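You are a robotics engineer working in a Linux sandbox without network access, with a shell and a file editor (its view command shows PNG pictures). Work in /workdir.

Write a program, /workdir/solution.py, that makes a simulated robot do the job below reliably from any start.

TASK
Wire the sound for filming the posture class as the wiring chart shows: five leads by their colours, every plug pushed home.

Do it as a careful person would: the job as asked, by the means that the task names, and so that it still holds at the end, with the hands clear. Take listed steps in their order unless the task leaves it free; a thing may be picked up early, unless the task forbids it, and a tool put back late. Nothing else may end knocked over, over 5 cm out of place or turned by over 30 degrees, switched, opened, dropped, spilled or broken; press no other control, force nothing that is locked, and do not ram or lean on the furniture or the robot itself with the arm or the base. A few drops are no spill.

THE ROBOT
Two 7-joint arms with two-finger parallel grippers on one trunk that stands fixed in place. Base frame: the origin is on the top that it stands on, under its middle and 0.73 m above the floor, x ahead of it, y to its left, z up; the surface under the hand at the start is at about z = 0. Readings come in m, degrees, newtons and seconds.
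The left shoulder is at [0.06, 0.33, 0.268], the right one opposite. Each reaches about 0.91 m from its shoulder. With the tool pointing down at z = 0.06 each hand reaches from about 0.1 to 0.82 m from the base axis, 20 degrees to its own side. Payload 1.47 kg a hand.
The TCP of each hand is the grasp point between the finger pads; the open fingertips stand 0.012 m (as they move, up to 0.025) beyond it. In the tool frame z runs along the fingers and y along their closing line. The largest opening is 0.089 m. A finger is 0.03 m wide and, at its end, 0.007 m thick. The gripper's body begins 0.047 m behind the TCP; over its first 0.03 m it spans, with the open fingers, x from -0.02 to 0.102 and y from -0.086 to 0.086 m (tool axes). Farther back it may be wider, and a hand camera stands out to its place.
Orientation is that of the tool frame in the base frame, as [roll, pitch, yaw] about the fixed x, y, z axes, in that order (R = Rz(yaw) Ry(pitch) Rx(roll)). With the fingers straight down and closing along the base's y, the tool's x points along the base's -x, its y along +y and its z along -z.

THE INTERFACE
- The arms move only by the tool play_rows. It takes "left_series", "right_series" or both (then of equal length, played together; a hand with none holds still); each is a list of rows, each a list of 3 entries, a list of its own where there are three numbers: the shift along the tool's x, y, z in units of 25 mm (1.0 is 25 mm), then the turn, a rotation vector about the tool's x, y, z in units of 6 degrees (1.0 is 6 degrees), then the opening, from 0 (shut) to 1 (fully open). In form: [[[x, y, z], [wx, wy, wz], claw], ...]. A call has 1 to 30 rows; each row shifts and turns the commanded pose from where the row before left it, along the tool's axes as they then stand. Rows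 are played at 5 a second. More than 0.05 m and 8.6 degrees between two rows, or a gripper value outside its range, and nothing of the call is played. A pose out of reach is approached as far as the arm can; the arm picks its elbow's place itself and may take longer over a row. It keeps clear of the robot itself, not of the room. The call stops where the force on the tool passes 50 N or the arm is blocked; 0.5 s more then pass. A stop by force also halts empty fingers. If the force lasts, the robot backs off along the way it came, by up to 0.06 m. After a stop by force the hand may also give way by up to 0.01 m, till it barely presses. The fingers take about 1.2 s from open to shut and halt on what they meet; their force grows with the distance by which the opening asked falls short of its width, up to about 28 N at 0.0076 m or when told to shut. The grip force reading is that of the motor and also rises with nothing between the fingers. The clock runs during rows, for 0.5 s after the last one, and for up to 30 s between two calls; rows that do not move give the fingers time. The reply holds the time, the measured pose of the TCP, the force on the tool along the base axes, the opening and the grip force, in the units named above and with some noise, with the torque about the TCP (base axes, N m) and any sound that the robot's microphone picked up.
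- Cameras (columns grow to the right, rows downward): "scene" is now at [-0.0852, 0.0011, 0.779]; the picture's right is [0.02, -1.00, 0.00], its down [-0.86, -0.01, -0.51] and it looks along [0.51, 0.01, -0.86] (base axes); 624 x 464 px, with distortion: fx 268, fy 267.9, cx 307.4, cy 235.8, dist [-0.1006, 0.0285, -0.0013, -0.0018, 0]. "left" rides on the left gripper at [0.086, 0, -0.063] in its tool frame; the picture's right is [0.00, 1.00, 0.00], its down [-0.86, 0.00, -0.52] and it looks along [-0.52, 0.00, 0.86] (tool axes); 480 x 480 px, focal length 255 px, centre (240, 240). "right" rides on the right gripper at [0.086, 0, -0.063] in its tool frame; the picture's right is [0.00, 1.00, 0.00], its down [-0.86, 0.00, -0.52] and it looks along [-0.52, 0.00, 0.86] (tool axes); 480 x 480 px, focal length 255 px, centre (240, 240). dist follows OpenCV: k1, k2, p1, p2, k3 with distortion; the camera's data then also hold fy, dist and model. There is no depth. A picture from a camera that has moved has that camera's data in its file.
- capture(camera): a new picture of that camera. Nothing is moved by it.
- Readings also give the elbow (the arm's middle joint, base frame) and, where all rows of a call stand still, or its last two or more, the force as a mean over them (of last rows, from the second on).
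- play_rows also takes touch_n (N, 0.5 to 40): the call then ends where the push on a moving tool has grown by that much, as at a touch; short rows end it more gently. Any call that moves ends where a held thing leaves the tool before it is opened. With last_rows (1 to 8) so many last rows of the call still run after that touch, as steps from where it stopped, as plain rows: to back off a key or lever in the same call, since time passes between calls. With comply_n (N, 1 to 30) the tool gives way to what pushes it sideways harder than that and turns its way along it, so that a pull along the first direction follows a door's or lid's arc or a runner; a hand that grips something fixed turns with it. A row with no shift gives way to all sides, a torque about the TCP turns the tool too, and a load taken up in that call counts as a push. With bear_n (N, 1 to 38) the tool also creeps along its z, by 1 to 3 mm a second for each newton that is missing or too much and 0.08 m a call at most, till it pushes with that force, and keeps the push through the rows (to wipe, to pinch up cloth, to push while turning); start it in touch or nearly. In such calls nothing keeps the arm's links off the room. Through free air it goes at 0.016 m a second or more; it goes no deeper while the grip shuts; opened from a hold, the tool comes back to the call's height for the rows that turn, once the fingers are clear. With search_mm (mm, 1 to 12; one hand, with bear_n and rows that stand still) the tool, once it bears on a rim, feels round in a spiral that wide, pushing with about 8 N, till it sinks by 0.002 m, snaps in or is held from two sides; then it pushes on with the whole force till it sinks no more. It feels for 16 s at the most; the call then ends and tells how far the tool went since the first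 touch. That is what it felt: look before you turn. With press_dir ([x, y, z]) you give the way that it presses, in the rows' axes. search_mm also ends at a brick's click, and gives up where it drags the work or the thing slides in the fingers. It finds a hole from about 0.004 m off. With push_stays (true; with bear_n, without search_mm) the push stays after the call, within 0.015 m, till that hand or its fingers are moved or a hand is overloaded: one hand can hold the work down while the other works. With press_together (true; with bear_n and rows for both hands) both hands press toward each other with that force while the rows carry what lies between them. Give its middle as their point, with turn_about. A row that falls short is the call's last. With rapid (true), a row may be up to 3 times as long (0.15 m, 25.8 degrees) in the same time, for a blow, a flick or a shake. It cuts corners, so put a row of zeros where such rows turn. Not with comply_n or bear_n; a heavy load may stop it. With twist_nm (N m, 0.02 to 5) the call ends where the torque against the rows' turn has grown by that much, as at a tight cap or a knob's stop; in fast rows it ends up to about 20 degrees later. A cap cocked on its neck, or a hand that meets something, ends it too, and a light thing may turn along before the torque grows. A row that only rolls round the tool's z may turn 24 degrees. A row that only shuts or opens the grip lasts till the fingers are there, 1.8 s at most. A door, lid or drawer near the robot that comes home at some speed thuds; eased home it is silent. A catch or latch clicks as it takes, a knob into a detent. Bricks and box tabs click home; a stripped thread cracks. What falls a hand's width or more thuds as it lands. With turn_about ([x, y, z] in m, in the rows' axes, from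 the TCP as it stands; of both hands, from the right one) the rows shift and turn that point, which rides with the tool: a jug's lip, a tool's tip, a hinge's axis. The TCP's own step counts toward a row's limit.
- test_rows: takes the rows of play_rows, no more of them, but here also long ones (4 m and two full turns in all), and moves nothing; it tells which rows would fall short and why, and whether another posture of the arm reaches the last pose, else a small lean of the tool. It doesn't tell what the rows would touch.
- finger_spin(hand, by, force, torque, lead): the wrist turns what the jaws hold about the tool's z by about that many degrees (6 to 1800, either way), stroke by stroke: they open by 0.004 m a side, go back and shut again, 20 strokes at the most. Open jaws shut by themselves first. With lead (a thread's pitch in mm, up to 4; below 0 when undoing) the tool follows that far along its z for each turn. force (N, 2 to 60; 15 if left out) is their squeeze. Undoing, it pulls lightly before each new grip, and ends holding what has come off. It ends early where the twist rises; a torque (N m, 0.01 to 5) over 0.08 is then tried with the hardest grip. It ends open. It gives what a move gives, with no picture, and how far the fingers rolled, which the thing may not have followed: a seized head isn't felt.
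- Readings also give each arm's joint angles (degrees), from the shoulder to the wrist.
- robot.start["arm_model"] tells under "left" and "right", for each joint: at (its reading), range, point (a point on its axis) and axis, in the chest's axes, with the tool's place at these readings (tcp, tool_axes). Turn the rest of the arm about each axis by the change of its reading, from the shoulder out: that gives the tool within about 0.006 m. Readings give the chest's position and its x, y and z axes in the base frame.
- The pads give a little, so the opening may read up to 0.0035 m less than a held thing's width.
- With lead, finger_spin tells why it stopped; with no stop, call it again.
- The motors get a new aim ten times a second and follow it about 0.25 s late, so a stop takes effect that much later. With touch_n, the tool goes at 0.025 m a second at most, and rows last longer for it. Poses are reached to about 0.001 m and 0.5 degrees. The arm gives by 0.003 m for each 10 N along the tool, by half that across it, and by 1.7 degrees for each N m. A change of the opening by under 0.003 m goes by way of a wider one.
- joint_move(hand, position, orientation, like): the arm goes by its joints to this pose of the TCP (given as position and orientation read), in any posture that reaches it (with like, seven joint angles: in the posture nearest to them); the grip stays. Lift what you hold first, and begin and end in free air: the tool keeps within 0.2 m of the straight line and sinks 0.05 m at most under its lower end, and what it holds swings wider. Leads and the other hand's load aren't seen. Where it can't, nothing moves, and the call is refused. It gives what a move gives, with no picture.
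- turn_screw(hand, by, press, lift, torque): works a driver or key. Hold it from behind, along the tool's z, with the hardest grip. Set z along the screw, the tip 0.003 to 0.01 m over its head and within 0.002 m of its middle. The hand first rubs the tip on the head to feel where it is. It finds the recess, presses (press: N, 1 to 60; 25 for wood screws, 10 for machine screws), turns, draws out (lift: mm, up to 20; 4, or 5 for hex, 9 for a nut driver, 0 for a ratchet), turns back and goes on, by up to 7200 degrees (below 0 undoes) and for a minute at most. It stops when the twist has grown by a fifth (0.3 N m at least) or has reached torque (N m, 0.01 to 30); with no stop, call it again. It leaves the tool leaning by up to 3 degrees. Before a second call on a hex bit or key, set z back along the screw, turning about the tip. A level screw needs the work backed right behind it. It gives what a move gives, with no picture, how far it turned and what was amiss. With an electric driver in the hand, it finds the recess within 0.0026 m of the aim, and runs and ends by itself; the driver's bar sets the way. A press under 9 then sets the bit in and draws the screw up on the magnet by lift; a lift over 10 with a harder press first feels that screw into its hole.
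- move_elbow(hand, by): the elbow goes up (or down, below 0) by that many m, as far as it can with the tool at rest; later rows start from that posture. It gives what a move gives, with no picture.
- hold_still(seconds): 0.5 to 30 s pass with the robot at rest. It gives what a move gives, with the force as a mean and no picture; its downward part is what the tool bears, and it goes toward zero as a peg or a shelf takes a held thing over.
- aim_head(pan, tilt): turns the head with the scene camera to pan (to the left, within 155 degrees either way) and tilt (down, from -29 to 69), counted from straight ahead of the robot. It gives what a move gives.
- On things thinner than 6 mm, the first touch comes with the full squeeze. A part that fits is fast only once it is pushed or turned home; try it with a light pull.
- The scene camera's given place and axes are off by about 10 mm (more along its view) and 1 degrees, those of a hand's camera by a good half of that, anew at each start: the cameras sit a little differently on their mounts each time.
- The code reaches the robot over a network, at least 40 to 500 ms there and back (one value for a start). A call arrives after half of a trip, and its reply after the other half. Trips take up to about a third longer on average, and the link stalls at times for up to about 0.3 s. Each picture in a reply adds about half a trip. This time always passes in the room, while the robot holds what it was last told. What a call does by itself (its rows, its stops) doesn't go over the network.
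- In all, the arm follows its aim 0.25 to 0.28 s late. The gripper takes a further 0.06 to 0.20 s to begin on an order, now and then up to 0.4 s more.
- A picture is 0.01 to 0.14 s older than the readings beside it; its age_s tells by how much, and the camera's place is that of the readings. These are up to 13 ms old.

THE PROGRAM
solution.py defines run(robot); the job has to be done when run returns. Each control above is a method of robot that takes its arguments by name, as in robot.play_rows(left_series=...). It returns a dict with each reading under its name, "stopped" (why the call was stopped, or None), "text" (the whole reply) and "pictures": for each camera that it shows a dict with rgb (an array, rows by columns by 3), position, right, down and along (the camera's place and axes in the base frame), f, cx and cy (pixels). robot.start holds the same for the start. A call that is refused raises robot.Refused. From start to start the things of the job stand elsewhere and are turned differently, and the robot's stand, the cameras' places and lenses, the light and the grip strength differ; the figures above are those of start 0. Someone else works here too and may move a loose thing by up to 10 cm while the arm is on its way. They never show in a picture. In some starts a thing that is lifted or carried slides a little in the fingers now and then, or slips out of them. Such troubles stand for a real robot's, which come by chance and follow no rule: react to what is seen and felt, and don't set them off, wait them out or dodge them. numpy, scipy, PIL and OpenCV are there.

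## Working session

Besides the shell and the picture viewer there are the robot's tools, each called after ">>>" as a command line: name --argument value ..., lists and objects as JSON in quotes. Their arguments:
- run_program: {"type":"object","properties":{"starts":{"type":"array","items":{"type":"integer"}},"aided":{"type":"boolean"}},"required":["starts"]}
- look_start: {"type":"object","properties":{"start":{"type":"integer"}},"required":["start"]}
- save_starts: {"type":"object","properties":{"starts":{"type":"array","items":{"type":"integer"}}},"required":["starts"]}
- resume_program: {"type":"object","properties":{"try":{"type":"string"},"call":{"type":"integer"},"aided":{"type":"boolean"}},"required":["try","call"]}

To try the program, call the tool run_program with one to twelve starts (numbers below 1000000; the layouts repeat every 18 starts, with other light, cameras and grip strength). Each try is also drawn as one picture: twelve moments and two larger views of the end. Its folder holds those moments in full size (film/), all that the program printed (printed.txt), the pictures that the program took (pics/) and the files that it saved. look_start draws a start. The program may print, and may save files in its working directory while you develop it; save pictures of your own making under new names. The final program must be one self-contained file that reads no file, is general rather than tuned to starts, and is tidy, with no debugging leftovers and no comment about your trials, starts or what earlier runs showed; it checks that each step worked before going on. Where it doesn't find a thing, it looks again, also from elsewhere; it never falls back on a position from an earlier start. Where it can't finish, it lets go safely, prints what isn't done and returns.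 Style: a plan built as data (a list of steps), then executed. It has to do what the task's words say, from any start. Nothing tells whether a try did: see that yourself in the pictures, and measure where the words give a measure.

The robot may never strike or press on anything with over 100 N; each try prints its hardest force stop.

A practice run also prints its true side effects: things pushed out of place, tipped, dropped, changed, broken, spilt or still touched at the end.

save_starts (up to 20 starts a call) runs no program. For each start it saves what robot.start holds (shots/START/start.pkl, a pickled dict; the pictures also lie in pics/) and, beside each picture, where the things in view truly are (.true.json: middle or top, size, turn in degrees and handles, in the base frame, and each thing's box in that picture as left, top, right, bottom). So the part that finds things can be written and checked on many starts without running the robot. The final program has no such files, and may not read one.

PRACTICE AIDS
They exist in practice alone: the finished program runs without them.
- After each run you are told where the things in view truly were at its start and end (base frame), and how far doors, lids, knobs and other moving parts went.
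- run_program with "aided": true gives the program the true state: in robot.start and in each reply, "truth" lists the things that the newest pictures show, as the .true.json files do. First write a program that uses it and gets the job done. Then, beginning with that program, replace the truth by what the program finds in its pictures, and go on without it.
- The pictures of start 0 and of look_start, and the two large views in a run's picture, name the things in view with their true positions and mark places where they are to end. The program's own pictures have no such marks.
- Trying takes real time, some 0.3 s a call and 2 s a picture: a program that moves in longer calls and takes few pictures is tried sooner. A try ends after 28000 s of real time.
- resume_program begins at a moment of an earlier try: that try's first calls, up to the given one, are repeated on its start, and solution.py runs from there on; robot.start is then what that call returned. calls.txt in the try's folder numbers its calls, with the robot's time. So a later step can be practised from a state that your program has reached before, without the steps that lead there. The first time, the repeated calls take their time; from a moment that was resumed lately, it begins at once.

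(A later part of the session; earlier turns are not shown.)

```bash
cd /workdir && python3 build.py && wc -l src/*.py solution.py && cat src/p4.py
```

```text
1871 lines
    24 src/dev.py
   520 src/p1.py
   210 src/p2.py
   190 src/p3.py
   925 src/p4.py
    21 src/res.py
    86 src/t_job.py
    40 src/t_probe.py
    31 src/t_survey.py
    13 src/x_a.py
  1871 solution.py
  3931 total
# ---------------------------------------------------------------- grasps

GRIP_BACK = 0.022
SHIFT_LIFT = 0.04
JUST_OFF = 0.0008


@dataclass(frozen=True)
class Grasp:
    """A way to take a lying plug: how far behind its shoulder, and how the hand is turned, leant and rolled.

    Farther back the grasp is on the cable, which may run aside of the plug's axis, bent away from it and at a higher level.
    """
    back: float = GRIP_BACK
    skew: float = 0
    lean: float = 50
    roll: float = 0
    aside: float = 0
    bend: float = 0
    level: float = JUST_OFF

    @property
    def on_cable(self):
        return np.hypot(self.back, self.aside) > BODY + RELIEF

    @property
    def penalty(self):
        place = 2.5 + 15 * (np.hypot(self.back, self.aside) + self.level) if self.on_cable else 50 * abs(self.back - 0.016)
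        return place + abs(wrap(2 * self.skew)) / 6.5 + abs(self.roll) / 4

    @property
    def tread(self):
        """Half the length over which the pads come down beside the plug."""
        return 0.008 if self.lean > 40 else 0.016

    def width(self, lead):
        return 2 * (CABLE_RADIUS if self.on_cable else lead.radius)

    def gap(self, lead):
        a, play = np.radians(self.skew), 0.005 if self.on_cable else 0.002 if self.roll else 0.0035
        return self.width(lead) / abs(np.cos(a)) + 2 * (self.tread * abs(np.tan(a)) + play)

    def spot(self, plug):
        return np.r_[(plug.at(-self.back) + self.aside * np.cross(UP, plug.direction))[:2], self.width(plug.lead) / 2]

    def azimuth(self, plug):
        return azimuth_of(plug.direction) + self.bend + self.skew

    def pose(self, plug):
        """The hand's pose with the fingers astride the plug and their lowest corner at the grasp's level."""
        roll = axis_rotation(heading(self.azimuth(plug)), np.radians(self.roll))
        R = roll @ leaning(self.azimuth(plug), self.lean)
        p = self.spot(plug) - R @ [-FINGER_HALF * np.sign(self.lean), 0, FINGER_END]
        outer = self.gap(plug.lead) / 2 + FINGER_THICK
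        lowest = min((p + R @ [x, y, FINGER_END])[2] for x, y in product((-FINGER_HALF, FINGER_HALF), (-outer, outer)))
        return p + roll[:, 2] * (self.level - lowest) / roll[2, 2], R

    def squared(self, plug):
        """The plug as it lies once the pads have shut on it."""
        direction = heading(azimuth_of(plug.direction) + wrap(2 * self.skew) / 2)
        return Plug(plug.lead, plug.at(-self.back) + direction * self.back, direction)

    def crowding(self, plug, views):
        """Square millimetres of stray cable under the fingers and between them; at a cable, also of what runs over it."""
        grid = level_grid(np.r_[self.spot(plug)[:2], self.level + 0.002], self.tread - 0.001,
                          self.gap(plug.lead) / 2 + FINGER_THICK, 0.001, self.azimuth(plug))
        others = set(LEADS) - {plug.lead}
        if self.on_cable:
            return overhung(views, grid, others).sum()
        return (covered(views, grid, others) if self.back > BODY else covered(views, grid, LEADS, plug)).sum()


APPROACH_PENALTIES = {0: 0, 15: 0.4, -15: 0.6, 30: 1.2, -30: 2.5, 45: 3, -45: 5}
RAKE_STROKES = (None, (-0.003, 0.026), (-0.003, 0.032), (0.022, -0.004))
PLUGGING_GRASPS = [Grasp(skew=skew) for skew in (0, 6, -6, 12, -12)]
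SHIFTING_GRASPS = [Grasp(back, skew + reverse, lean, roll)
                   for back, reverse in product((0.022, 0.014, 0.006, 0.033), (0, 180))
                   for skew, lean, roll in [*product((0, 15, -15, 30, -30), (50, 25, 0), (0,)),
                                            *product((0, 15, -15), (0, 25), (10, -10, 18, -18))]]


def cable_grasps(plug, course):
    """Grasps along the course of the cable behind the plug."""
    grasps = []
    for nearer, point, farther in islice(zip(course, course[1:], course[2:]), 0, None, 2):
        offset, bend = point - plug.shoulder, azimuth_of(nearer - farther) - azimuth_of(plug.direction)
        levels = {max(point[2] - sink, JUST_OFF) for sink in (0.008, 0.0017)} if point[2] > 0.008 else {JUST_OFF}
        grasps += [Grasp(-dot(offset, plug.direction), reverse, lean, 0, dot(offset, np.cross(UP, plug.direction)), bend, level)
                   for reverse, lean, level in product((0, 180), (0, 30), levels)]
    return [grasp for grasp in grasps if grasp.on_cable]


def trailing(end, start, goal):
    """Where the end of a cable comes to lie when a point of it is drawn over the table from the start to the goal."""
    tail, way = (end - start) * [1, 1, 0], (goal - start) * [1, 1, 0]
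    angle = 2 * np.arctan(np.tan(angle_about(UP, -way, tail) / 2) * np.exp(-norm(way) / norm(tail)))
    return goal + norm(tail) * heading(azimuth_of(-way) + np.degrees(angle))


def upright_pose(held, place, approach):
    """The hand's pose, reaching in towards that azimuth, with the held plug upright and its shoulder at the place."""
    R = leaning(approach + 180, -40)
    pointing = R @ held.direction
    R = axis_rotation(unit(pointing - UP), np.pi) @ axis_rotation(pointing, np.pi) @ R
    return place - R @ held.shoulder, R


def in_tool(plug, pose):
    return plug.carried(pose, (np.zeros(3), np.eye(3)))


def in_room(held, pose):
    return held.carried((np.zeros(3), np.eye(3)), pose)


def at_level(pose, z):
    return np.r_[pose[0][:2], z], pose[1]


def effort(plug, place):
    """How much of a move it is from where a plug lies to another place."""
    return norm(place.at(-GRIP_BACK) - plug.at(-GRIP_BACK)) / 0.06 + abs(np.degrees(angle_about(UP, plug.direction, place.direction))) / 25


def picking_stops(pose, height):
    """Stops to look at a plug, take it and lift it to that height, each with the room that it needs."""
    return [(shifted(pose, UP * 0.09), 0.012), (shifted(pose, UP * 0.035), 0.0005), (pose, 0.0005),
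            (at_level(pose, height), 0.015 if height > 0.1 else 0.0005)]


def plugging_stops(held, socket, approach):
    """Stops backwards: with the plug home, over the socket, and in the air before it."""
    home = upright_pose(held, socket.place, approach)
    hover = shifted(home, UP * (held.lead.pin + 0.012))
    before = at_level(shifted(hover, -heading(approach) * 0.07), max(CARRY_HEIGHT, hover[0][2]))
    return [(home, 0.0005), (hover, 0.004), (before, 0.015)]


def held_aloft(arm, grip, tilt):
    """The pose that holds a gripped device up and forward, with its underside tilted towards the other arm."""
    return grip[0] + [-0.05, 0, 0.13], axis_rotation(heading(0), np.radians(-arm.side * tilt)) @ grip[1]


@dataclass
class Move:
    """A planned pick; without an approach the plug is only to be shifted to a better place."""
    cost: float
    arm: Arm
    plug: Plug
    grasp: Grasp
    posture: np.ndarray
    approach: float = None

    def resembles(self, arm, pose):
        p, R = self.grasp.pose(self.plug)
        return arm is self.arm and norm(p - pose[0]) < 0.03 and turn_between(R, pose[1]) < 20


class HoleFinder:
    """What is believed about where the hole's mouth lies from the pin's tip: ahead, to the left and upwards.

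    A light tap stops on the panel or, near the hole, lower down in its funnel; each tap narrows the belief.
    """

    STEP = 0.00025

    def __init__(self, lead, doubt):
        self.width, self.depth = lead.pin_radius * 1.2, lead.pin_radius * 1.3
        self.ahead, self.left, self.up = np.meshgrid(*(np.arange(-reach, reach, self.STEP) for reach in (0.011, 0.004, 0.005)), indexing="ij")
        self.belief = np.prod([(1 + (offset / spread) ** 2) ** -power for offset, spread, power in
                               ((self.ahead, doubt, 1.2), (self.left, 0.001, 2), (self.up + 0.0005, 0.0014, 3))], axis=0)

    def miss(self, spot):
        return np.hypot(self.ahead - spot[0], self.left - spot[1])

    def aim(self):
        """The most promising spot for the next tap, at the likeliest level of the panel."""
        best = ndimage.gaussian_filter(self.belief.sum(axis=2), 0.35 * self.width / self.STEP, mode="constant").argmax()
        return np.array([self.ahead[..., 0].flat[best], self.left[..., 0].flat[best], np.average(self.up, weights=self.belief)])

    def note_tap(self, spot):
        """Takes in where a tap stopped; gives the chance that the pin is in the funnel."""
        miss = self.miss(spot)
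        level = self.up - self.depth * np.maximum(1 - miss / self.width, 0)
        self.belief *= np.exp(-0.5 * ((spot[2] - level) / 0.0004) ** 2) + 0.01 + 0.3 * ((miss < 0.0007) & (spot[2] < level))
        self.belief /= self.belief.sum()
        return self.belief[miss < 0.6 * self.width].sum()

    def note_refusal(self, spot):
        """Takes in that the pin did not slide in when it was pressed here."""
        self.belief *= np.clip(self.miss(spot) / (0.6 * self.width), 0.45, 1) ** 3


# ---------------------------------------------------------------- the workplace

SURVEY_STANDS = [((0.33, 0.25, 0.34), 0, 10), ((0.42, 0.40, 0.35), 120, 5), ((0.38, 0.04, 0.31), 50, 10),
                 ((0.17, -0.04, 0.21), 25, 58), ((0.3, -0.2, 0.34), 0, 10)]
MORE_SURVEY_STANDS = [((0.46, 0.44, 0.38), 150, 5), ((0.3, 0.46, 0.33), 0, 20), ((0.24, -0.17, 0.24), -5, 50),
                      ((0.44, -0.3, 0.38), 60, 0)]
OVERVIEW_STANDS = [((0.25, 0.21, 0.38), 0, 12)]
MORE_OVERVIEW_STANDS = [((0.38, 0.3, 0.38), 0, 5), ((0.3, 0.46, 0.36), 0, 10), ((0.16, 0.06, 0.33), 0, 5), ((0.36, 0.04, 0.34), 30, 5)]


class Cell:
    """The robot at its table, with what it has seen there."""

    def __init__(self, robot):
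        self.robot, self.reading = robot, robot.start
        self.arms = {name: Arm(self, name) for name in HANDS}
        self.sockets, self.views, self.snapped = {}, [], False

    def call(self, control, **arguments):
        try:
            reply = getattr(self.robot, control)(**arguments)
        except self.robot.Refused as refusal:
            log("refused", control, refusal, np.round(arguments.get("like", 0)), [a.joints.round() for a in self.arms.values()], arguments.get("hand"))  #DEV
            raise Refusal(f"{control} was refused: {refusal}") from None
        self.reading = {**self.reading, **reply}
        self.snapped |= "snap" in reply["text"]
        watch(self, control, reply)  #DEV
        return reply

    def anchors(self, lead):
        """Where the lead rises from the sockets that it is plugged into."""
        return [socket.place + UP * (BODY + RELIEF) for socket in self.sockets.values() if socket.lead == lead]

    def obstacles(self):
        """Upright boxes over the wall, the door, the chart, the things to the right, the devices and their plugs."""
        wall = (0.95, 0, 0, 0.25, 1.0, 1.5)
        if len(self.sockets) < len(PANELS):
            return [wall, (0.82, 0.93, 0, 0.25, 0.5, 1.5), (0.78, 0, 0, 0.25, 1.0, 0.28), (0.4, -0.8, 0, 0.25, 0.42, 0.06),
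                    (0.46, 0, 0, 0.14, 0.55, 0.12), (0.48, 0.33, 0, 0.12, 0.18, 0.19)]
        x, y, _ = self.sockets["MUSIC"].place
        return [wall, (x + 0.45, y + 0.98, 0, 0.25, 0.5, 1.5),
                (x + 0.3, y + 0.04, 0, 0.18, 0.22, 0.1), (x + 0.3, y + 0.04, 0, 0.135, 0.22, 0.27),
                (0.3, y - 0.8, 0, 0.2, 0.42, 0.055), (0.7, -0.9, 0, 0.2, 0.42, 0.3)] + self.device_boxes()

    def device_boxes(self):
        standing = [(*socket.place[:2], 0, socket.lead.radius, socket.lead.radius, socket.place[2] + BODY + RELIEF)
                    for socket in self.sockets.values() if socket.lead]
        return standing + [box for socket in self.sockets.values() for box in socket.device_boxes()]

    def among_leads(self, places, allowed=0.0):
        """Whether a hand at these places would be low over the devices, where the plugged leads arch."""
        front = min((socket.place[0] - 0.03 for socket in self.sockets.values() if socket.lead), default=np.inf)
        return (places[:, 0] > max(front, allowed + 0.02)) & (np.abs(places[:, 1]) < 0.5) & (places[:, 2] < 0.27)

    # ------------------------------------------------------------ looking

    def looks(self, stands):
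        """Pictures from stands of (camera place, azimuth, tilt), given for the left arm and mirrored for the right."""
        views = []
        for arm in sorted(self.arms.values(), key=lambda arm: arm.side * arm.pose[0][1]):
            for (x, y, z), azimuth, tilt in stands:
                for make_room in (y < 0.2, True):
                    try:
                        if make_room:
                            arm.other.park()
                        arm.go(camera_pose((x, y * arm.side, z), azimuth * arm.side, tilt))
                        arm.set_gap(FULL_GAP)
                        views.append(arm.look())
                        break
                    except Setback:
                        log("stand", (x, y, z))  #DEV
                        continue
        return views

    def survey(self, wanted):
        """Finds and names the empty sockets, these above all; the first time, it also learns how the hand cameras sit."""
        arms, sightings, views, found = list(self.arms.values()), [], [], {}
        for stands in (SURVEY_STANDS, MORE_SURVEY_STANDS):
            new = self.looks(stands)
            views += new
            sightings += [(view, pixel) for view in new
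                          for pixel in find_rings(view, np.array([0.45, 0, 0.045]), 0.2, 0.58, scales=(0.93, 1.1))]
            if sightings and not self.sockets:
                for tolerance in (0.014, 0.004):
                    calibrate(arms, group_sightings(sightings, tolerance, 2))
            if sightings:
                found = name_sockets(group_sightings(sightings, 0.002, 2), 0.45 if self.sockets else 0.25)
            if wanted <= set(found):
                break
        log("survey", {k: ((v.place - self.sockets[k].place) * 1000).round() for k, v in found.items() if k in self.sockets})  #DEV
        if not self.sockets:
            if not wanted <= set(found):
                raise Setback("not all of the sockets were found")
            for arm in arms:
                arm.white = colour_cast([view for view in views if view.arm is arm])
            self.sockets = found
        moved = [socket for label, socket in found.items()
                 if not self.sockets[label].lead and norm(socket.place - self.sockets[label].place) < 0.16]
        for socket in moved:
            self.relocate(self.sockets[socket.label], socket.place, socket.turn)
        for socket in moved:
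            self.sockets[socket.label].place = socket.place

    def relocate(self, socket, place, turn):
        """Notes a socket's new place; the other sockets of the mixer go with it."""
        R, old, by = axis_rotation(UP, np.radians(turn - socket.turn)), socket.place, turn - socket.turn
< truncated lines 314-660 >
... self.snapped else 0.003)), step=0.002, rest=3)
            arm.check_hold()
            push = arm.reading("force") - idle_force
            log("  push", ((arm.pose[0] - [*line[:2], floor + 0.008]) * 1000).round(1), brief(arm))  #DEV
        arm.slide(shifted(arm.pose, UP * 0.0002 * max(push[2] - 3, 0)), step=0.002)
        return push[2]

    def seat(self, arm, socket, home):
        """With the fingers open round a plug that stands in its socket: takes it higher up and pushes it home.

        If it stays a little short, the fingertips first rake the panel beside it, to sweep a cable from under its shoulder.
        """
        ahead = unit(home[1][:, 2] * [1, 1, 0])
        for stroke in RAKE_STROKES:
            if stroke and socket.proud < 0.007:
                start, end = (shifted(home, ahead * reach - UP * 0.0025) for reach in stroke)
                arm.slide(shifted(start, UP * 0.01), step=0.005, touch_n=4)
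                arm.slide(start, step=0.002, touch_n=3)
                arm.slide(at_level(end, arm.pose[0][2]), step=0.002, touch_n=8)
                log("raked", ((arm.pose[0] - home[0]) * 1000).round(1), brief(arm))  #DEV
            arm.slide(shifted(home, UP * (socket.proud + 0.007) + ahead * 0.004), step=0.004, rest=3)
            idle_force = arm.reading("force")
            arm.set_gap(0.0)
            if not socket.lead.radius < arm.gap < 2 * socket.lead.radius + 0.008:
                raise Setback(f"the fingers shut to {arm.gap * 1000:.0f} mm on the plug in {socket.label}")
            self.press(arm, home[0][2] + 0.001, idle_force, 23)
            socket.home, socket.proud = self.snapped, max(arm.pose[0][2] - home[0][2] - 0.006, 0.003)
            log("AFRESH", socket.label, socket.home, round(socket.proud, 4), truth(self, Plug(socket.lead, socket.place, -UP)))  #DEV
            arm.let_go(2 * socket.lead.radius + 0.009)
            if socket.home:
                return

    def back_out(self, arm, lead):
        """Draws the open hand back along its fingers, feeling for a loop of cable round them, until no loop can reach."""
        start, back = arm.pose, -arm.pose[1][:, 2]
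        arm.slide(shifted(start, UP * 0.015 + unit(back * [1, 1, 0]) * 0.04))
        far = len(self.anchors(lead)) == 2 and len(arm.options(shifted(start, back * 0.23))[0])
        end = shifted(start, back * (0.23 if far else 0.135))
        for swerve in ((0, 0, 0), (0, 0.06, 0), (0, -0.06, 0), (0.06, 0, 0), (-0.06, 0, 0)):
            if not arm.slide(shifted(end, start[1] @ swerve), touch_n=2.5):
                return
            log("SNAG", (arm.pose[0] - start[0]).round(3), brief(arm)); arm.look()  #DEV
            arm.slide(shifted(arm.pose, -back * 0.02))
        raise Setback("a cable holds the hand back")

    def plug_in(self, arm, socket):
        """Carries the held plug to the socket, pushes it home and lets go."""
        lead = arm.holding.held.lead
        arm.rise(CARRY_HEIGHT)
        arm.check_hold()
        routes = sorted(self.plugging_routes(arm, arm.holding.held, socket), key=lambda route: route[0] + norm(route[2] - arm.joints) / 60)
        _, approach, _ = routes[arm.travel([before for _, _, before in routes[:60]])]
        log("before", approach, arm.joints.round(), brief(arm))  #DEV
        arm.check_hold()
        arm.look()  #DEV
        try:
            home = self.line_up(arm, socket, approach)
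            self.call("hold_still", seconds=0.8)
            idle_force = arm.reading("force")
            self.straighten(arm, self.feel_in(arm, shifted(home, UP * lead.pin), approach))
            push = self.press(arm, home[0][2] - 0.008, idle_force, 19)
            if not self.snapped and (push < 6 or arm.pose[0][2] > home[0][2] + 0.55 * lead.pin):
                raise Setback(f"the {lead.colour} plug did not go into {socket.label}")
        except Setback:
            socket.failed_approaches.append(approach)
            _, (hover, _), (before, _) = plugging_stops(arm.holding.held, socket, approach)
            arm.slide(at_level(arm.pose, max(hover[0][2], arm.pose[0][2])), step=0.005)
            arm.slide(before)
            raise
        socket.lead, socket.home, socket.proud = lead, self.snapped, max(arm.pose[0][2] - home[0][2], 0.002)
        arm.look()  #DEV
        log("DONE", socket.label, socket.home, truth(self, Plug(lead, socket.place, -UP)))  #DEV
        arm.let_go(2 * lead.radius + 0.009)
        if not socket.home:
            self.seat(arm, socket, at_level(arm.pose, home[0][2]))
        self.back_out(arm, lead)
        arm.look()  #DEV

    def push_home(self, socket):
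        """Comes back to a plug that stands in its socket but has not snapped in."""
        lying = Plug(socket.lead, UP * socket.lead.radius, heading(0))
        held = in_tool(lying, Grasp().pose(lying))
        routes = [(*route, arm) for arm in self.arms.values() for route in self.plugging_routes(arm, held, socket)]
        if not routes:
            raise Setback(f"no hand can get at the plug in {socket.label}")
        _, approach, before, arm = min(routes, key=lambda route: route[0])
        socket.failed_approaches.append(approach)
        home = upright_pose(held, socket.place, approach)
        arm.other.park()
        arm.set_gap(2 * socket.lead.radius + 0.012)
        arm.travel([before])
        arm.slide(shifted(home, UP * 0.03 - heading(approach) * 0.04))
        if not arm.slide(shifted(home, UP * (socket.proud + 0.007)), touch_n=3):
            self.seat(arm, socket, home)
        self.back_out(arm, socket.lead)

    def connect(self, lead, label, partner):
        """Sees to it that a plug of the lead is home in the socket."""
        socket = self.sockets[label]
        if not socket.lead:
            self.plug_in(self.fetch(lead, socket, self.sockets[partner]), socket)
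        elif not socket.home:
            self.push_home(socket)
        if not socket.home:
            raise Setback(f"the {lead.colour} plug has not snapped into {label}")

    def fetch(self, lead, socket, partner):
        """Takes the lead's end for the socket, first shifting it if it cannot be taken as it lies; gives the arm that has it.

        An end that is not seen, or still lies where two tries failed, is drawn out by its cable.
        """
        side = np.sign(socket.place[1] - partner.place[1])
        for _ in range(4):
            log("==", lead.colour, socket.label, "t", self.reading["time"])  #DEV
            self.look_over()
            plug = max(self.find_plugs(lead), key=lambda plug: side * plug.shoulder[1], default=None)
            self.track(socket)
            socket.plug_places += [plug.shoulder] if plug else []
            if not plug or sum(norm(place - plug.shoulder) < 0.025 for place in socket.plug_places) % 3 == 0:
                self.draw_out(lead, plug, socket, partner)
                continue
            move = self.close_in(plug, partial(self.plan_move, socket), socket.earlier_moves)
            if self.pick(move):
                return move.arm
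            self.lay_down(move.arm, socket)
        raise Setback(f"the {lead.colour} plug could not be taken so that it fits {socket.label}")

    # ------------------------------------------------------------ before and after

    def grip_device(self, arm, socket):
        """Takes a small device by its sides; gives the hand's pose there."""
        choices, gap = [], 2 * PANELS[socket.label].blocks[0][2] + 0.008
        for lean in (-3, -6, -10, -15, -20):
            grip = np.r_[socket.place[:2], 0.031], leaning(socket.turn + 180, lean)
            stops = [(shifted(grip, -grip[1][:, 2] * 0.1), 0.015), (grip, -0.002)] + [(held_aloft(arm, grip, tilt), -np.inf) for tilt in (0, 30, 60)]
            choices += [(cost, chain[0], grip) for chain, cost in zip(*arm.routes(stops, gap=gap))]
        if not choices:
            raise Setback(f"no hand can get at the device with {socket.label}")
        _, posture, grip = min(choices, key=lambda choice: choice[0])
        log("grip device", socket.label, arm.name, posture.round(), grip[1][:, 2].round(2))  #DEV
        arm.set_gap(gap)
        arm.travel([posture])
        if arm.slide(grip, touch_n=5):
            raise Setback(f"the hand met something at the device with {socket.label}")
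        arm.set_gap(0.0)
        if arm.gap < gap - 0.018:
            raise Setback(f"the fingers missed the device with {socket.label}")
        return grip

    def unwedge(self, socket, plug):
        """Frees a cable that is wedged under a small device: one hand lifts and tilts that, the other tugs the far plug."""
        puller = self.arms[HANDS[int(plug.shoulder[1] < socket.place[1])]]
        holder, pull = puller.other, np.array([-0.05, 0.12 * puller.side, 0])
        self.pick(self.close_in(plug, partial(self.plan_shifting, SHIFTING_GRASPS, [puller], []), []))
        puller.rise(0.075)
        grip, start, goal = self.grip_device(holder, socket), puller.pose, shifted(puller.pose, pull)
        try:
            holder.slide(shifted(grip, UP * 0.03), step=0.006)
            for tilt, force in ((0, 4), (50, 8), (65, 10), (65, 14), (80, 14)):
                holder.slide(held_aloft(holder, grip, tilt), step=0.01, touch_n=10)
                stuck = puller.slide(goal, step=0.005, touch_n=force)
                log("tug", tilt, force, stuck, ((puller.pose[0] - goal[0]) * 1000).round(), brief(puller), brief(holder), holder.pose[1][:, 2].round(2)); holder.look()  #DEV
                puller.check_hold()
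                if not stuck:
                    break
                puller.slide(shifted(puller.pose, -unit(pull) * 0.025))
        finally:
            holder.slide(held_aloft(holder, grip, 0), step=0.01, touch_n=10)
            holder.slide(shifted(grip, UP * 0.02), step=0.01, touch_n=10)
            holder.slide(shifted(grip, -UP * 0.002), step=0.002, touch_n=7)
            log("put back", ((holder.pose[0] - grip[0]) * 1000).round(), brief(holder))  #DEV
            holder.let_go(holder.gap + 0.008)
            holder.slide(shifted(holder.pose, -grip[1][:, 2] * 0.1))
        holder.rise(0.2)
        holder.park()
        puller.holding.plug = puller.holding.plug.carried(at_level(start, 0), at_level(puller.pose, 0))
        self.lay_down(puller)
        self.survey({socket.label})

    def wedged_lead(self):
        """The socket of a small device under which a cable runs, with that lead's farther plug; None if there is none."""
        for lead in LEADS:
            plugs = self.find_plugs(lead)
            for plug in plugs:
                course = [plug.at(-BODY), plug.at(-BODY - RELIEF)] + cable_behind(self.views, plug, 0.09)
                onward = course[-1] + heading(azimuth_of(course[-1] - course[-2])) * np.arange(0, 0.115 - 0.01 * len(course), 0.005)[:, None]
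                for socket in self.sockets.values():
                    if not socket.on_mixer and box_distance(onward, socket.device_boxes()[:1]).min() == 0:
                        return socket, max(plugs, key=lambda other: norm(other.shoulder - socket.place))
        return None

    def free_leads(self):
        """Sees to it that no lead runs under a small device, which it would drag along."""
        self.look_over()
        wedged = self.wedged_lead()
        if wedged:
            self.unwedge(*wedged)
            self.look_over()
            if self.wedged_lead():
                raise Setback("a lead still runs under a device")

    def top_first(self, leads):
        """The leads in an order in which those on top come first, else as near to the given one as may be."""
        under = {lead: overlaid(self.views, lead) for lead in leads}
        log("overlay", [(a.colour, b.colour, round(v)) for a in leads for b, v in under[a].items() if v > 2])  #DEV
        return min(permutations(leads), key=lambda order: sum(min(under[first][later], 20) + 2 * (leads.index(first) > leads.index(later))
                                                              for first, later in combinations(order, 2)))

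    def inspect(self):
        """Looks whether the plugs are still in: a socket is empty again if its ring shows with no plug over it."""
        self.look_over()
        for socket in self.sockets.values():
            body = socket.place + UP * np.linspace(0.006, 0.024, 7)[None, :, None]
            if socket.lead and self.ring_sightings(socket, self.views) and all(
                    view.sample(view.tint(socket.lead), body).mean() < 0.2 for view in self.views):
                log("EMPTY AGAIN", socket.label)  #DEV
                socket.lead, socket.home = None, False

    def withdraw(self):
        for arm in self.arms.values():
            arm.rise(CARRY_HEIGHT)
            arm.park()


# ---------------------------------------------------------------- the job

CHART = {GREEN: ("MUSIC OUT", "MUSIC"), BLUE: ("CAM IN", "CAM"), YELLOW: ("CLIP OUT", "CLIP"),
         PURPLE: ("SPKR IN", "SPKR"), RED: ("MIC OUT", "MIC")}


@dataclass
class Step:
    """A piece of the job in words, and the method of the cell, with its arguments, that does it."""
    words: str
    action: object
    arguments: tuple = ()


PREPARING = [Step("find the sockets", Cell.survey, (set(PANELS),))]
FREEING = [Step("free the leads that run under a device", Cell.free_leads)]
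FINISHING = [Step("take the hands clear", Cell.withdraw)]
ROUNDS, TRIES, TIME_LIMIT = 4, 4, 4000
TIME_LIMIT = 2400  #DEV


def wiring_plan(cell):
    """The steps still to do, lead by lead; each lead goes into its device first, which keeps the cable off the mixer."""
    steps = [Step(f"plug the {lead.colour} lead into {label}", Cell.connect, (lead, label, partner))
             for lead in cell.top_first(list(CHART)) for label, partner in permutations(CHART[lead]) if not cell.sockets[label].home]
    return steps and steps + [Step("look the wiring over", Cell.inspect)]


def execute(cell, plan):
    """Carries out the steps in turn; a step that meets a setback is tried again, and then passed over."""
    for step in plan:
        for _ in range(TRIES):
            if cell.reading["time"] > TIME_LIMIT and step not in FINISHING:
                break
            try:
                step.action(cell, *step.arguments)
                break
            except Setback as setback:
                log("SETBACK", step.words, setback)  #DEV
                print(f"Setback in the step '{step.words}': {setback}.")
                with suppress(Setback):
                    cell.recover()


def run(robot):
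    cell = Cell(robot)
    for arm in cell.arms.values():
        arm.rise(0.28)
    execute(cell, PREPARING)
    if cell.sockets:
        execute(cell, FREEING)
        for _ in range(ROUNDS):
            execute(cell, wiring_plan(cell))
    execute(cell, FINISHING)
    missing = [label for label in PANELS if label not in cell.sockets or not cell.sockets[label].home]
    print("Not done: no plug is home in " + ", ".join(missing) + "." if missing else "All ten plugs are home.")
```

```bash
cd /workdir && sed -n 310,665p src/p4.py
```

```text
                return self.relocate(ring, np.mean(places, axis=0), ring.turn)
        self.survey({socket.label})

    def ring_sightings(self, socket, views):
        """The socket's ring in those pictures that show it about where it was; farther off, its label must suit."""
        sightings = []
        for view in views:
            for pixel in find_rings(view, socket.place, 0.008, 0.008, least=0.8)[:1]:
                place = view.at_height(pixel, socket.place[2])
                if norm(place - socket.place) < 0.005 or read_label(place, [view], list(PANELS))[0].argmax() == list(PANELS).index(socket.label):
                    sightings.append((view, pixel))
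        return sightings

    def loose_plugs(self, lead, views):
        """The lead's plugs that lie on the table, the surest first; what shows on other things or in a socket is none."""
        plugs, things = [], self.obstacles()
        seen = [(score, plug, view) for view in views for score, plug in lying_plugs(view, lead) if score > 0.68]
        for _, plug, view in sorted(seen, key=lambda sighting: -sighting[0]):
            middle = plug.at(-BODY / 2)
            apart = all(norm(middle - other.at(-BODY / 2)) > 0.015 for other in plugs)
            sight_line = np.linspace(middle + UP * 0.006, view.place, 200)
            if apart and box_distance(sight_line, things).min() > 0:
                plugs.append(plug)
        return plugs

    def look_over(self):
        self.views = self.looks(OVERVIEW_STANDS)

    def look_further(self):
        if len(self.views) <= 2 * len(OVERVIEW_STANDS):
            self.views += self.looks(MORE_OVERVIEW_STANDS)

    def find_plugs(self, lead):
        """The lead's ends that are not plugged in, from the last look over the table and from more places if need be."""
        wanted = 2 - len(self.anchors(lead))
        if len(self.loose_plugs(lead, self.views)) < wanted:
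            self.look_further()
        return self.loose_plugs(lead, self.views)[:wanted]

    def free_end(self, lead, partner):
        """For a plug that does not lie plain to see: a stand-in, as far as may be from the other end's socket, and its cable."""
        plane, points = level_grid(np.array([self.sockets["MUSIC"].place[0] - 0.12, 0, 0]), 0.24, 0.48, 0.003), []
        for layer in (plane + UP * z for z in np.arange(CABLE_RADIUS, 0.1, 0.005)):
            points += list(layer[covered(self.views, layer, [lead]) > 0.8])
        things = self.obstacles()
        points = [point for point in points if box_distance(point, things) > 0]
        for point in sorted(points, key=lambda point: -norm(point - partner.place))[:200:10]:
            course = max((follow_cable(self.views, lead, point, unit(heading(azimuth) + UP * rise), 0.25)
                          for azimuth, rise in product(range(0, 360, 60), (0, 1.5))),
                         key=lambda course: norm((([point] + course)[-1] - point)[:2]))
            if len(course) > 8:
                return Plug(lead, np.r_[point[:2], lead.radius], heading(azimuth_of(point - course[4]))), course[3:]
        raise Setback(f"the free end of the {lead.colour} lead cannot be made out")

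    # ------------------------------------------------------------ planning

    def has_room(self, grasp, plug):
        """Whether the hand fits at the plug, and the plug can turn square to the pads."""
        (p, R), balls, boxes = grasp.pose(plug), hand_balls(grasp.gap(plug.lead)), self.obstacles()
        tip = grasp.squared(plug).at(plug.lead.pin)
        return ((box_distance(p + balls[:, :3] @ R.T, boxes) - balls[:, 3]).min() > 0.0005
                and (grasp.skew % 180 == 0 or box_distance(tip, boxes) > 0.003))

    def ranked(self, grasps, plug, views, most_crowding):
        """The grasps that have room and are not too crowded, as (penalty, grasp), the best first."""
        crowded = [(grasp.crowding(plug, views), grasp) for grasp in grasps if self.has_room(grasp, plug)]
        return sorted(((grasp.penalty + crowding / 4, grasp) for crowding, grasp in crowded if crowding <= most_crowding),
                      key=lambda pair: pair[0])

    def plugging_routes(self, arm, held, socket):
        """The ways from the air before the socket into it, as (cost, approach, posture before it), the best first."""
        found = []
        for approach, penalty in APPROACH_PENALTIES.items():
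            chains, costs = arm.routes(plugging_stops(held, socket, approach), gap=2 * held.lead.radius + 0.009, other_at=Arm.PARKED)
            penalty += 2 * socket.failed_approaches.count(approach)
            found += [(cost + penalty, approach, chain[-1]) for chain, cost in zip(chains[::4], costs[::4])]
        return sorted(found, key=lambda route: route[0])

    def plan_plugging(self, plug, socket, views, arms, inertia=0.0):
        """The best way to take the plug so that it can go straight into the socket, if there is one that is not awkward."""
        grasps, moves = self.ranked(PLUGGING_GRASPS, plug, views, 12)[:4 if views else 1], []
        for arm in arms:
            ends, pairs = None, []
            for penalty, grasp in grasps:
                pose = grasp.pose(plug)
                if any(move.resembles(arm, pose) for move in socket.earlier_moves):
                    continue
                held = in_tool(grasp.squared(plug), pose)
                chains, costs = arm.routes(picking_stops(pose, CARRY_HEIGHT), gap=grasp.gap(plug.lead), other_at=Arm.PARKED)
                if len(chains) and ends is None:
                    ends = self.plugging_routes(arm, held, socket)
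                for (chain, cost), (more, approach, before) in product(zip(chains[::3], costs[::3]), ends or []):
                    total = penalty + cost + more + norm(before - chain[-1]) / 60 + inertia * norm(chain[0] - arm.joints)
                    if total < 22 + 2 * len(socket.failed_approaches):
                        pairs.append((Move(total, arm, plug, grasp, chain[0], approach), chain[-1], before, held))
            pairs.sort(key=lambda pair: pair[0].cost)
            moves += islice((move for move, lifted, before, held in pairs[:10] + pairs[10:400:6]
                             if arm.line_is_clear(lifted, before, held, gap=2 * plug.lead.radius, other_at=Arm.PARKED)), 1)
        return min(moves, key=lambda move: move.cost, default=None)

    def plan_shifting(self, grasps, arms, shunned, plug, views, present):
        """The best of these ways to take the plug or its cable at all; an arm that is present is preferred, and as it stands."""
        ranked = self.ranked(grasps, plug, views, 70)
        for choice, inertia in [([present], 0.02)] * bool(present) + [(arms, 0.0)]:
            best = None
            for (penalty, grasp), arm in product(ranked, choice):
                pose = grasp.pose(plug)
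                if best is not None and penalty + 0.5 > best.cost:
                    break
                if any(move.resembles(arm, pose) for move in shunned):
                    continue
                chains, costs = arm.routes(picking_stops(pose, pose[0][2] + SHIFT_LIFT), gap=grasp.gap(plug.lead), other_at=Arm.PARKED)
                costs = costs + penalty + inertia * norm(chains[:, 0] - arm.joints)
                if len(chains) and (best is None or costs.min() < best.cost):
                    best = Move(costs.min(), arm, plug, grasp, chains[costs.argmin(), 0])
            if best:
                return best
        raise Setback(f"no hand can get at the {plug.lead.colour} lead's end")

    def plan_move(self, socket, plug, views, present):
        """A move into the socket, or else to a better place, unlike those that came to nothing before."""
        arms = list(self.arms.values())
        move = present and self.plan_plugging(plug, socket, views, [present], 0.02) or self.plan_plugging(plug, socket, views, arms)
        return move or self.plan_shifting(SHIFTING_GRASPS + cable_grasps(plug, cable_behind(views, plug, 0.22)),
                                          arms, socket.earlier_moves, plug, views, present)

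    def free_places(self, plug, grasp, shunned):
        """Places to lay the plug, clear of cables and within its lead's reach, as (cost, plug), the best first."""
        lead, grip, front = plug.lead, grasp.spot(plug), self.sockets["MUSIC"].place[0] - (0.11 if grasp.on_cable else 0.08)
        table = level_grid(np.array([0.24, 0, 0.003]), 0.2, 0.45, 0.003)
        clutter = overhung(self.views, table, set(LEADS) - {lead}) + 0.3 * covered(self.views, table, [lead], plug)
        clutter, places = cv2.blur(clutter, (17, 17)), []
        leash = min(0.27, lead.length - norm(grip - plug.shoulder) - 0.11)
        for row, column, turn in product(range(0, len(table), 6), range(0, table.shape[1], 9), (0, 25, -25, 50, -50, 80, -80)):
            spot, direction = np.r_[table[row, column, :2], lead.radius], heading(azimuth_of(plug.direction) + turn)
            place = Plug(lead, spot + direction * GRIP_BACK, direction)
            goal = grasp.spot(place)
            if (all(0.15 < x < front + 0.02 * beside and abs(y) < 0.38 for beside, (x, y, _) in enumerate((spot, goal)))
                    and all(norm(goal - anchor) < max(leash, norm(grip - anchor) + 0.02) for anchor in self.anchors(lead))):
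                if grasp.on_cable:
                    lag = norm((trailing(plug.shoulder, grip, goal) - place.shoulder)[:2]) / 0.007
                else:
                    lag = max(dot(plug.shoulder - place.shoulder, plug.direction), 0) / 0.05
                repeats = sum(np.exp(-(norm(place.shoulder - earlier) / 0.06) ** 2) for earlier in shunned)
                places.append((effort(plug, place) + lag + 8 * repeats + 150 * clutter[row, column], place))
        return sorted(places, key=lambda pair: pair[0])

    def resting_places(self, hold, socket):
        """The free places to try: first those from which the plug goes easily into the socket, then those on the way."""
        places = self.free_places(hold.plug, hold.grasp, socket.plug_places[:-1] if socket else [])
        rated = ((cost, place, self.plan_plugging(place, socket, [], self.arms.values())) for cost, place in places[:500] if socket)
        handy = sorted(islice(((cost + move.cost, place) for cost, place, move in rated if move), 25), key=lambda pair: pair[0])
        if handy:
            places.sort(key=lambda pair: pair[0] + 2 * effort(pair[1], handy[0][1]))
        return [place for _, place in handy + places[:400]]

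    # ------------------------------------------------------------ taking and laying down

    def look_closely(self, arm, plug):
        """The lying plug as the hand over it sees it, and that picture."""
        view = arm.look()
        score, seen = match_plug(view, view.tint(plug.lead), plug.lead, plug.at(-0.016), UP,
                                 heading(azimuth_of(plug.direction) + np.arange(-40, 41, 10.0)))
        seen, misfit = fit_plug(seen, [view], np.array([0.01, 0.01, 0.0001, 0.5, 0.002]))
        log("close", round(score, 2), round(misfit, 3), ((seen.shoulder - plug.shoulder) * 1000).round(), truth(self, seen))  #DEV
        if score < 0.5 or misfit > 0.08:
            raise Setback(f"the {plug.lead.colour} plug is not where it was seen")
        return seen, view

    def close_in(self, plug, plan, record):
        """Brings a hand over the plug and measures it from there; gives the move to make, which it also records."""
        moves = [plan(plug, self.views, None)]
        try:
            for _ in range(3):
                move, arm = moves[-1], moves[-1].arm
                log("move", plug.shoulder.round(3), round(float(azimuth_of(plug.direction))), arm.name, move.grasp, move.approach, round(move.cost, 1), move.posture.round())  #DEV
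                arm.other.park()
                arm.set_gap(0.055)
                arm.travel([move.posture])
                if move.grasp.on_cable:
                    return move
                plug, view = self.look_closely(arm, plug)
                move = plan(plug, [view], arm)
                moves.append(move)
                if move.arm is arm:
                    log("then", move.grasp, move.approach, round(move.cost, 1), round(np.abs(move.posture - arm.joints).max()))  #DEV
                    if np.abs(move.posture - arm.joints).max() > 45:
                        arm.rise(0.2)
                    if np.abs(move.posture - arm.joints).max() > 12:
                        arm.travel([move.posture])
                    return move
                arm.rise(CARRY_HEIGHT)
            raise Setback(f"no steady way to take the {plug.lead.colour} plug was found")
        finally:
            record.append(moves[-1])

    def pick(self, move):
        """Takes the plug; tells whether it sits well enough in the fingers to be plugged in."""
        arm, plug, grasp, width = move.arm, move.plug, move.grasp, move.grasp.width(move.plug.lead)
        arm.slide(shifted(grasp.pose(plug), UP * 0.085))
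        if not grasp.on_cable:
            seen, _ = self.look_closely(arm, plug)
            if norm(seen.shoulder - plug.shoulder) > 0.008:
                raise Setback(f"the {plug.lead.colour} plug has moved")
            plug = seen
        pose = grasp.pose(plug)
        arm.set_gap(grasp.gap(plug.lead))
        if arm.slide(shifted(pose, UP * 0.015), touch_n=6):
            log("met", ((arm.pose[0] - pose[0]) * 1000).round(), self.reading["stopped"], brief(arm)); arm.look()  #DEV
            raise Setback(f"the hand met something over the {plug.lead.colour} plug")
        arm.slide(pose, step=0.003, touch_n=4)
        arm.set_gap(0.0)
        short = arm.pose[0][2] - pose[0][2]
        log("shut", arm.gap, ((arm.pose[0] - pose[0]) * 1000).round(1), truth(self, plug))  #DEV
        if not 0.3 * width < arm.gap < width + 0.002:
            raise Setback(f"the fingers shut to {arm.gap * 1000:.0f} mm on the {plug.lead.colour} lead")
        arm.holding = Hold(plug, grasp, arm.gap, in_tool(grasp.squared(plug), arm.pose))
        return move.approach is not None and width - 0.0015 < arm.gap < width + 0.0007 and short < 0.002

    def lay_down(self, arm, socket=None):
        """Lays the held plug on a free part of the table, if possible so that it can be taken for the socket."""
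        plug, grasp = arm.holding.plug, arm.holding.grasp
        arm.rise(grasp.pose(plug)[0][2] + SHIFT_LIFT)
        arm.check_hold()
        for place in self.resting_places(arm.holding, socket):
            pose = replace(grasp, level=JUST_OFF + 0.001).pose(place)
            chains, costs = arm.routes([(pose, 0.005), (shifted(pose, UP * (SHIFT_LIFT if arm.pose[0][2] < 0.1 else 0.1)), 0.012)])
            goals = chains[np.argsort(costs + norm(chains[:, -1] - arm.joints) / 40)[:24:3], -1]
            goals = [goal for goal in goals if arm.line_is_clear(arm.joints, goal, arm.holding.held)]
            if goals:
                log("lay", place.shoulder.round(3), round(float(azimuth_of(place.direction))))  #DEV
                arm.travel(goals)
                arm.slide(pose, step=0.005, touch_n=3)
                arm.let_go(arm.gap + 0.009)
                return arm.rise(CARRY_HEIGHT)
        raise Setback(f"there is no free place for the {plug.lead.colour} plug")

    def draw_out(self, lead, plug, socket, partner):
        """Takes a lead by its cable, wherever that runs, and draws its free end out onto the open table."""
        self.look_further()
        course = cable_behind(self.views, plug, 0.22) if plug else []
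        if len(course) < 8:
            plug, course = self.free_end(lead, partner)
        grasps = cable_grasps(plug, course)
        log("draw out", plug.shoulder.round(3), len(grasps), len(self.views), len(course))  #DEV
        plan = partial(self.plan_shifting, grasps, self.arms.values(), socket.earlier_moves)
        move = self.close_in(plug, plan, socket.earlier_moves)
        self.pick(move)
        self.lay_down(move.arm, socket)

    def recover(self):
        """After a setback: lays down what is still held, if need be right where it was taken, and takes the hands up."""
        for arm in self.arms.values():
            if arm.holding:
                try:
                    self.lay_down(arm)
                except Setback:
                    log("recover: no place")  #DEV
                    if arm.gap > 0.001:
                        taken, _ = arm.holding.grasp.pose(arm.holding.plug)
                        arm.slide((np.r_[taken[:2], arm.pose[0][2]], arm.pose[1]), touch_n=5)
                        arm.slide(at_level(arm.pose, taken[2]), step=0.005, touch_n=3)
            if arm.opening == 0:
                arm.let_go(min(arm.gap + 0.012, FULL_GAP))
            arm.rise(CARRY_HEIGHT)

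    # ------------------------------------------------------------ plugging in

    def line_up(self, arm, socket, approach):
        """Measures the plug in the fingers and the ring under it; gives the hand's pose with the plug home."""
        hold, lead = arm.holding, arm.holding.held.lead
        for _ in range(3):
            if arm.slide(plugging_stops(hold.held, socket, approach)[1][0], touch_n=8):
                raise Setback(f"the hand met something on its way to {socket.label}")
            arm.check_hold()
            view, guess = arm.look(), in_room(hold.held, arm.pose)
            plug = held_plug(view, guess)
            if plug is None:
                raise Setback(f"the {lead.colour} plug cannot be made out in the fingers")
            slid = dot(plug.shoulder - guess.shoulder, guess.direction)
            hold.held = in_tool(Plug(lead, plug.at(lead.pin) - guess.direction * lead.pin, guess.direction), arm.pose)
            sightings = self.ring_sightings(socket, [view])
            off = view.at_height(sightings[0][1], socket.place[2]) - socket.place if sightings else np.zeros(3)
            log("cover", {l.colour: round(covered(self.views + [view], level_grid(socket.place + UP * 0.003, 0.009, 0.009, 0.001), [l]).sum()) for l in LEADS if covered(self.views + [view], level_grid(socket.place + UP * 0.003, 0.009, 0.009, 0.001), [l]).sum() > 2})  #DEV
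            log("hover slid", round(slid * 1000, 1), "side", round(dot(plug.at(lead.pin) - guess.shoulder, arm.pose[1][:, 1]) * 1000, 1), "ring", (off * 1000).round(1) if sightings else None, truth(self, plug), brief(arm))  #DEV
            if sightings:
                along = unit(view.ray(sightings[0][1]) * [1, 1, 0])
                self.relocate(socket, socket.place + off - along * np.clip(dot(off, along), -0.001, 0.001), socket.turn)
            if abs(slid) < 0.003 and norm(off) < 0.004:
                return upright_pose(hold.held, socket.place, approach)
        raise Setback(f"the {lead.colour} plug does not stay put over {socket.label}")

    def feel_in(self, arm, mouth, approach):
        """Taps with the pin round the hand's pose for the hole's mouth until it slides in; gives how far ahead that was."""
        lead = arm.holding.held.lead
        finder, axes = HoleFinder(lead, 0.002), np.stack([heading(approach), heading(approach + 90), UP], axis=1)

        def spot():
            return (arm.pose[0] - mouth[0]) @ axes

        for _ in range(18):
            aim = finder.aim()
            over = shifted(mouth, axes @ aim + UP * 0.002)
            arm.slide(shifted(over, UP * 0.002), step=0.004)
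            arm.slide(over, step=0.002)
            arm.slide(shifted(over, -UP * (0.0045 + finder.depth)), step=0.0007, touch_n=1.5)
            arm.check_hold()
            chance = finder.note_tap(spot())
            log("  tap", (aim * 1000).round(1), (spot() * 1000).round(1), round(chance, 2), brief(arm))  #DEV
            if chance > 0.5 or spot()[2] < aim[2] - finder.depth:
                level = aim[2] - finder.depth
                arm.slide(at_level(arm.pose, mouth[0][2] + level - 0.004), step=0.001, touch_n=6)
                log("  try", (spot() * 1000).round(1), brief(arm))  #DEV
                if spot()[2] < level - 0.002:
                    return spot()[0]
                finder.note_refusal(spot())
            arm.slide(shifted(arm.pose, UP * max(aim[2] + 0.002 - spot()[2], 0.002)), step=0.004)
        raise Setback("the pin did not find the hole")

    def straighten(self, arm, ahead):
        """A hole found well ahead of its place means a leaning plug: the hand turns about the pin's tip to right it."""
        plug = in_room(arm.holding.held, arm.pose)
        lean = (ahead - np.clip(ahead, -0.0015, 0.0015)) / (GRIP_BACK + plug.lead.pin)
        if abs(lean) > 0.015:
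            (p, R), tip = arm.pose, plug.at(plug.lead.pin) - unit(arm.pose[1][:, 2] * [1, 1, 0]) * ahead
            turn = axis_rotation(unit(np.cross(R[:, 2], UP)), np.clip(lean, -0.14, 0.14))
            arm.slide((tip + turn @ (p - tip), turn @ R), step=0.002)
            log("straighten", round(np.degrees(lean), 1), truth(self, plug), brief(arm))  #DEV

    def press(self, arm, floor, idle_force, most_force):
        """Pushes the plug down step by step, giving way to side forces, until it snaps in and bears; gives the last push."""
        self.snapped, push, line = False, np.zeros(3), arm.pose[0]
        while push[2] < (15 if self.snapped else most_force) and arm.pose[0][2] > floor:
            give = np.clip(0.0002 * push, -0.0012, 0.0012) * (norm(push[:2]) > 1.2)
            line = line + give / 2
            sideways = (give + 0.6 * (line - arm.pose[0])) * [1, 1, 0]
            arm.slide(shifted(arm.pose, sideways - UP * (0.002 if self.snapped else 0.003)), step=0.002, rest=3)
            arm.check_hold()
            push = arm.reading("force") - idle_force
            log("  push", ((arm.pose[0] - [*line[:2], floor + 0.008]) * 1000).round(1), brief(arm))  #DEV
        arm.slide(shifted(arm.pose, UP * 0.0002 * max(push[2] - 3, 0)), step=0.002)
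        return push[2]

    def seat(self, arm, socket, home):
        """With the fingers open round a plug that stands in its socket: takes it higher up and pushes it home.

        If it stays a little short, the fingertips first rake the panel beside it, to sweep a cable from under its shoulder.
        """
        ahead = unit(home[1][:, 2] * [1, 1, 0])
        for stroke in RAKE_STROKES:
            if stroke and socket.proud < 0.007:
                start, end = (shifted(home, ahead * reach - UP * 0.0025) for reach in stroke)
                arm.slide(shifted(start, UP * 0.01), step=0.005, touch_n=4)
                arm.slide(start, step=0.002, touch_n=3)
                arm.slide(at_level(end, arm.pose[0][2]), step=0.002, touch_n=8)
                log("raked", ((arm.pose[0] - home[0]) * 1000).round(1), brief(arm))  #DEV
```

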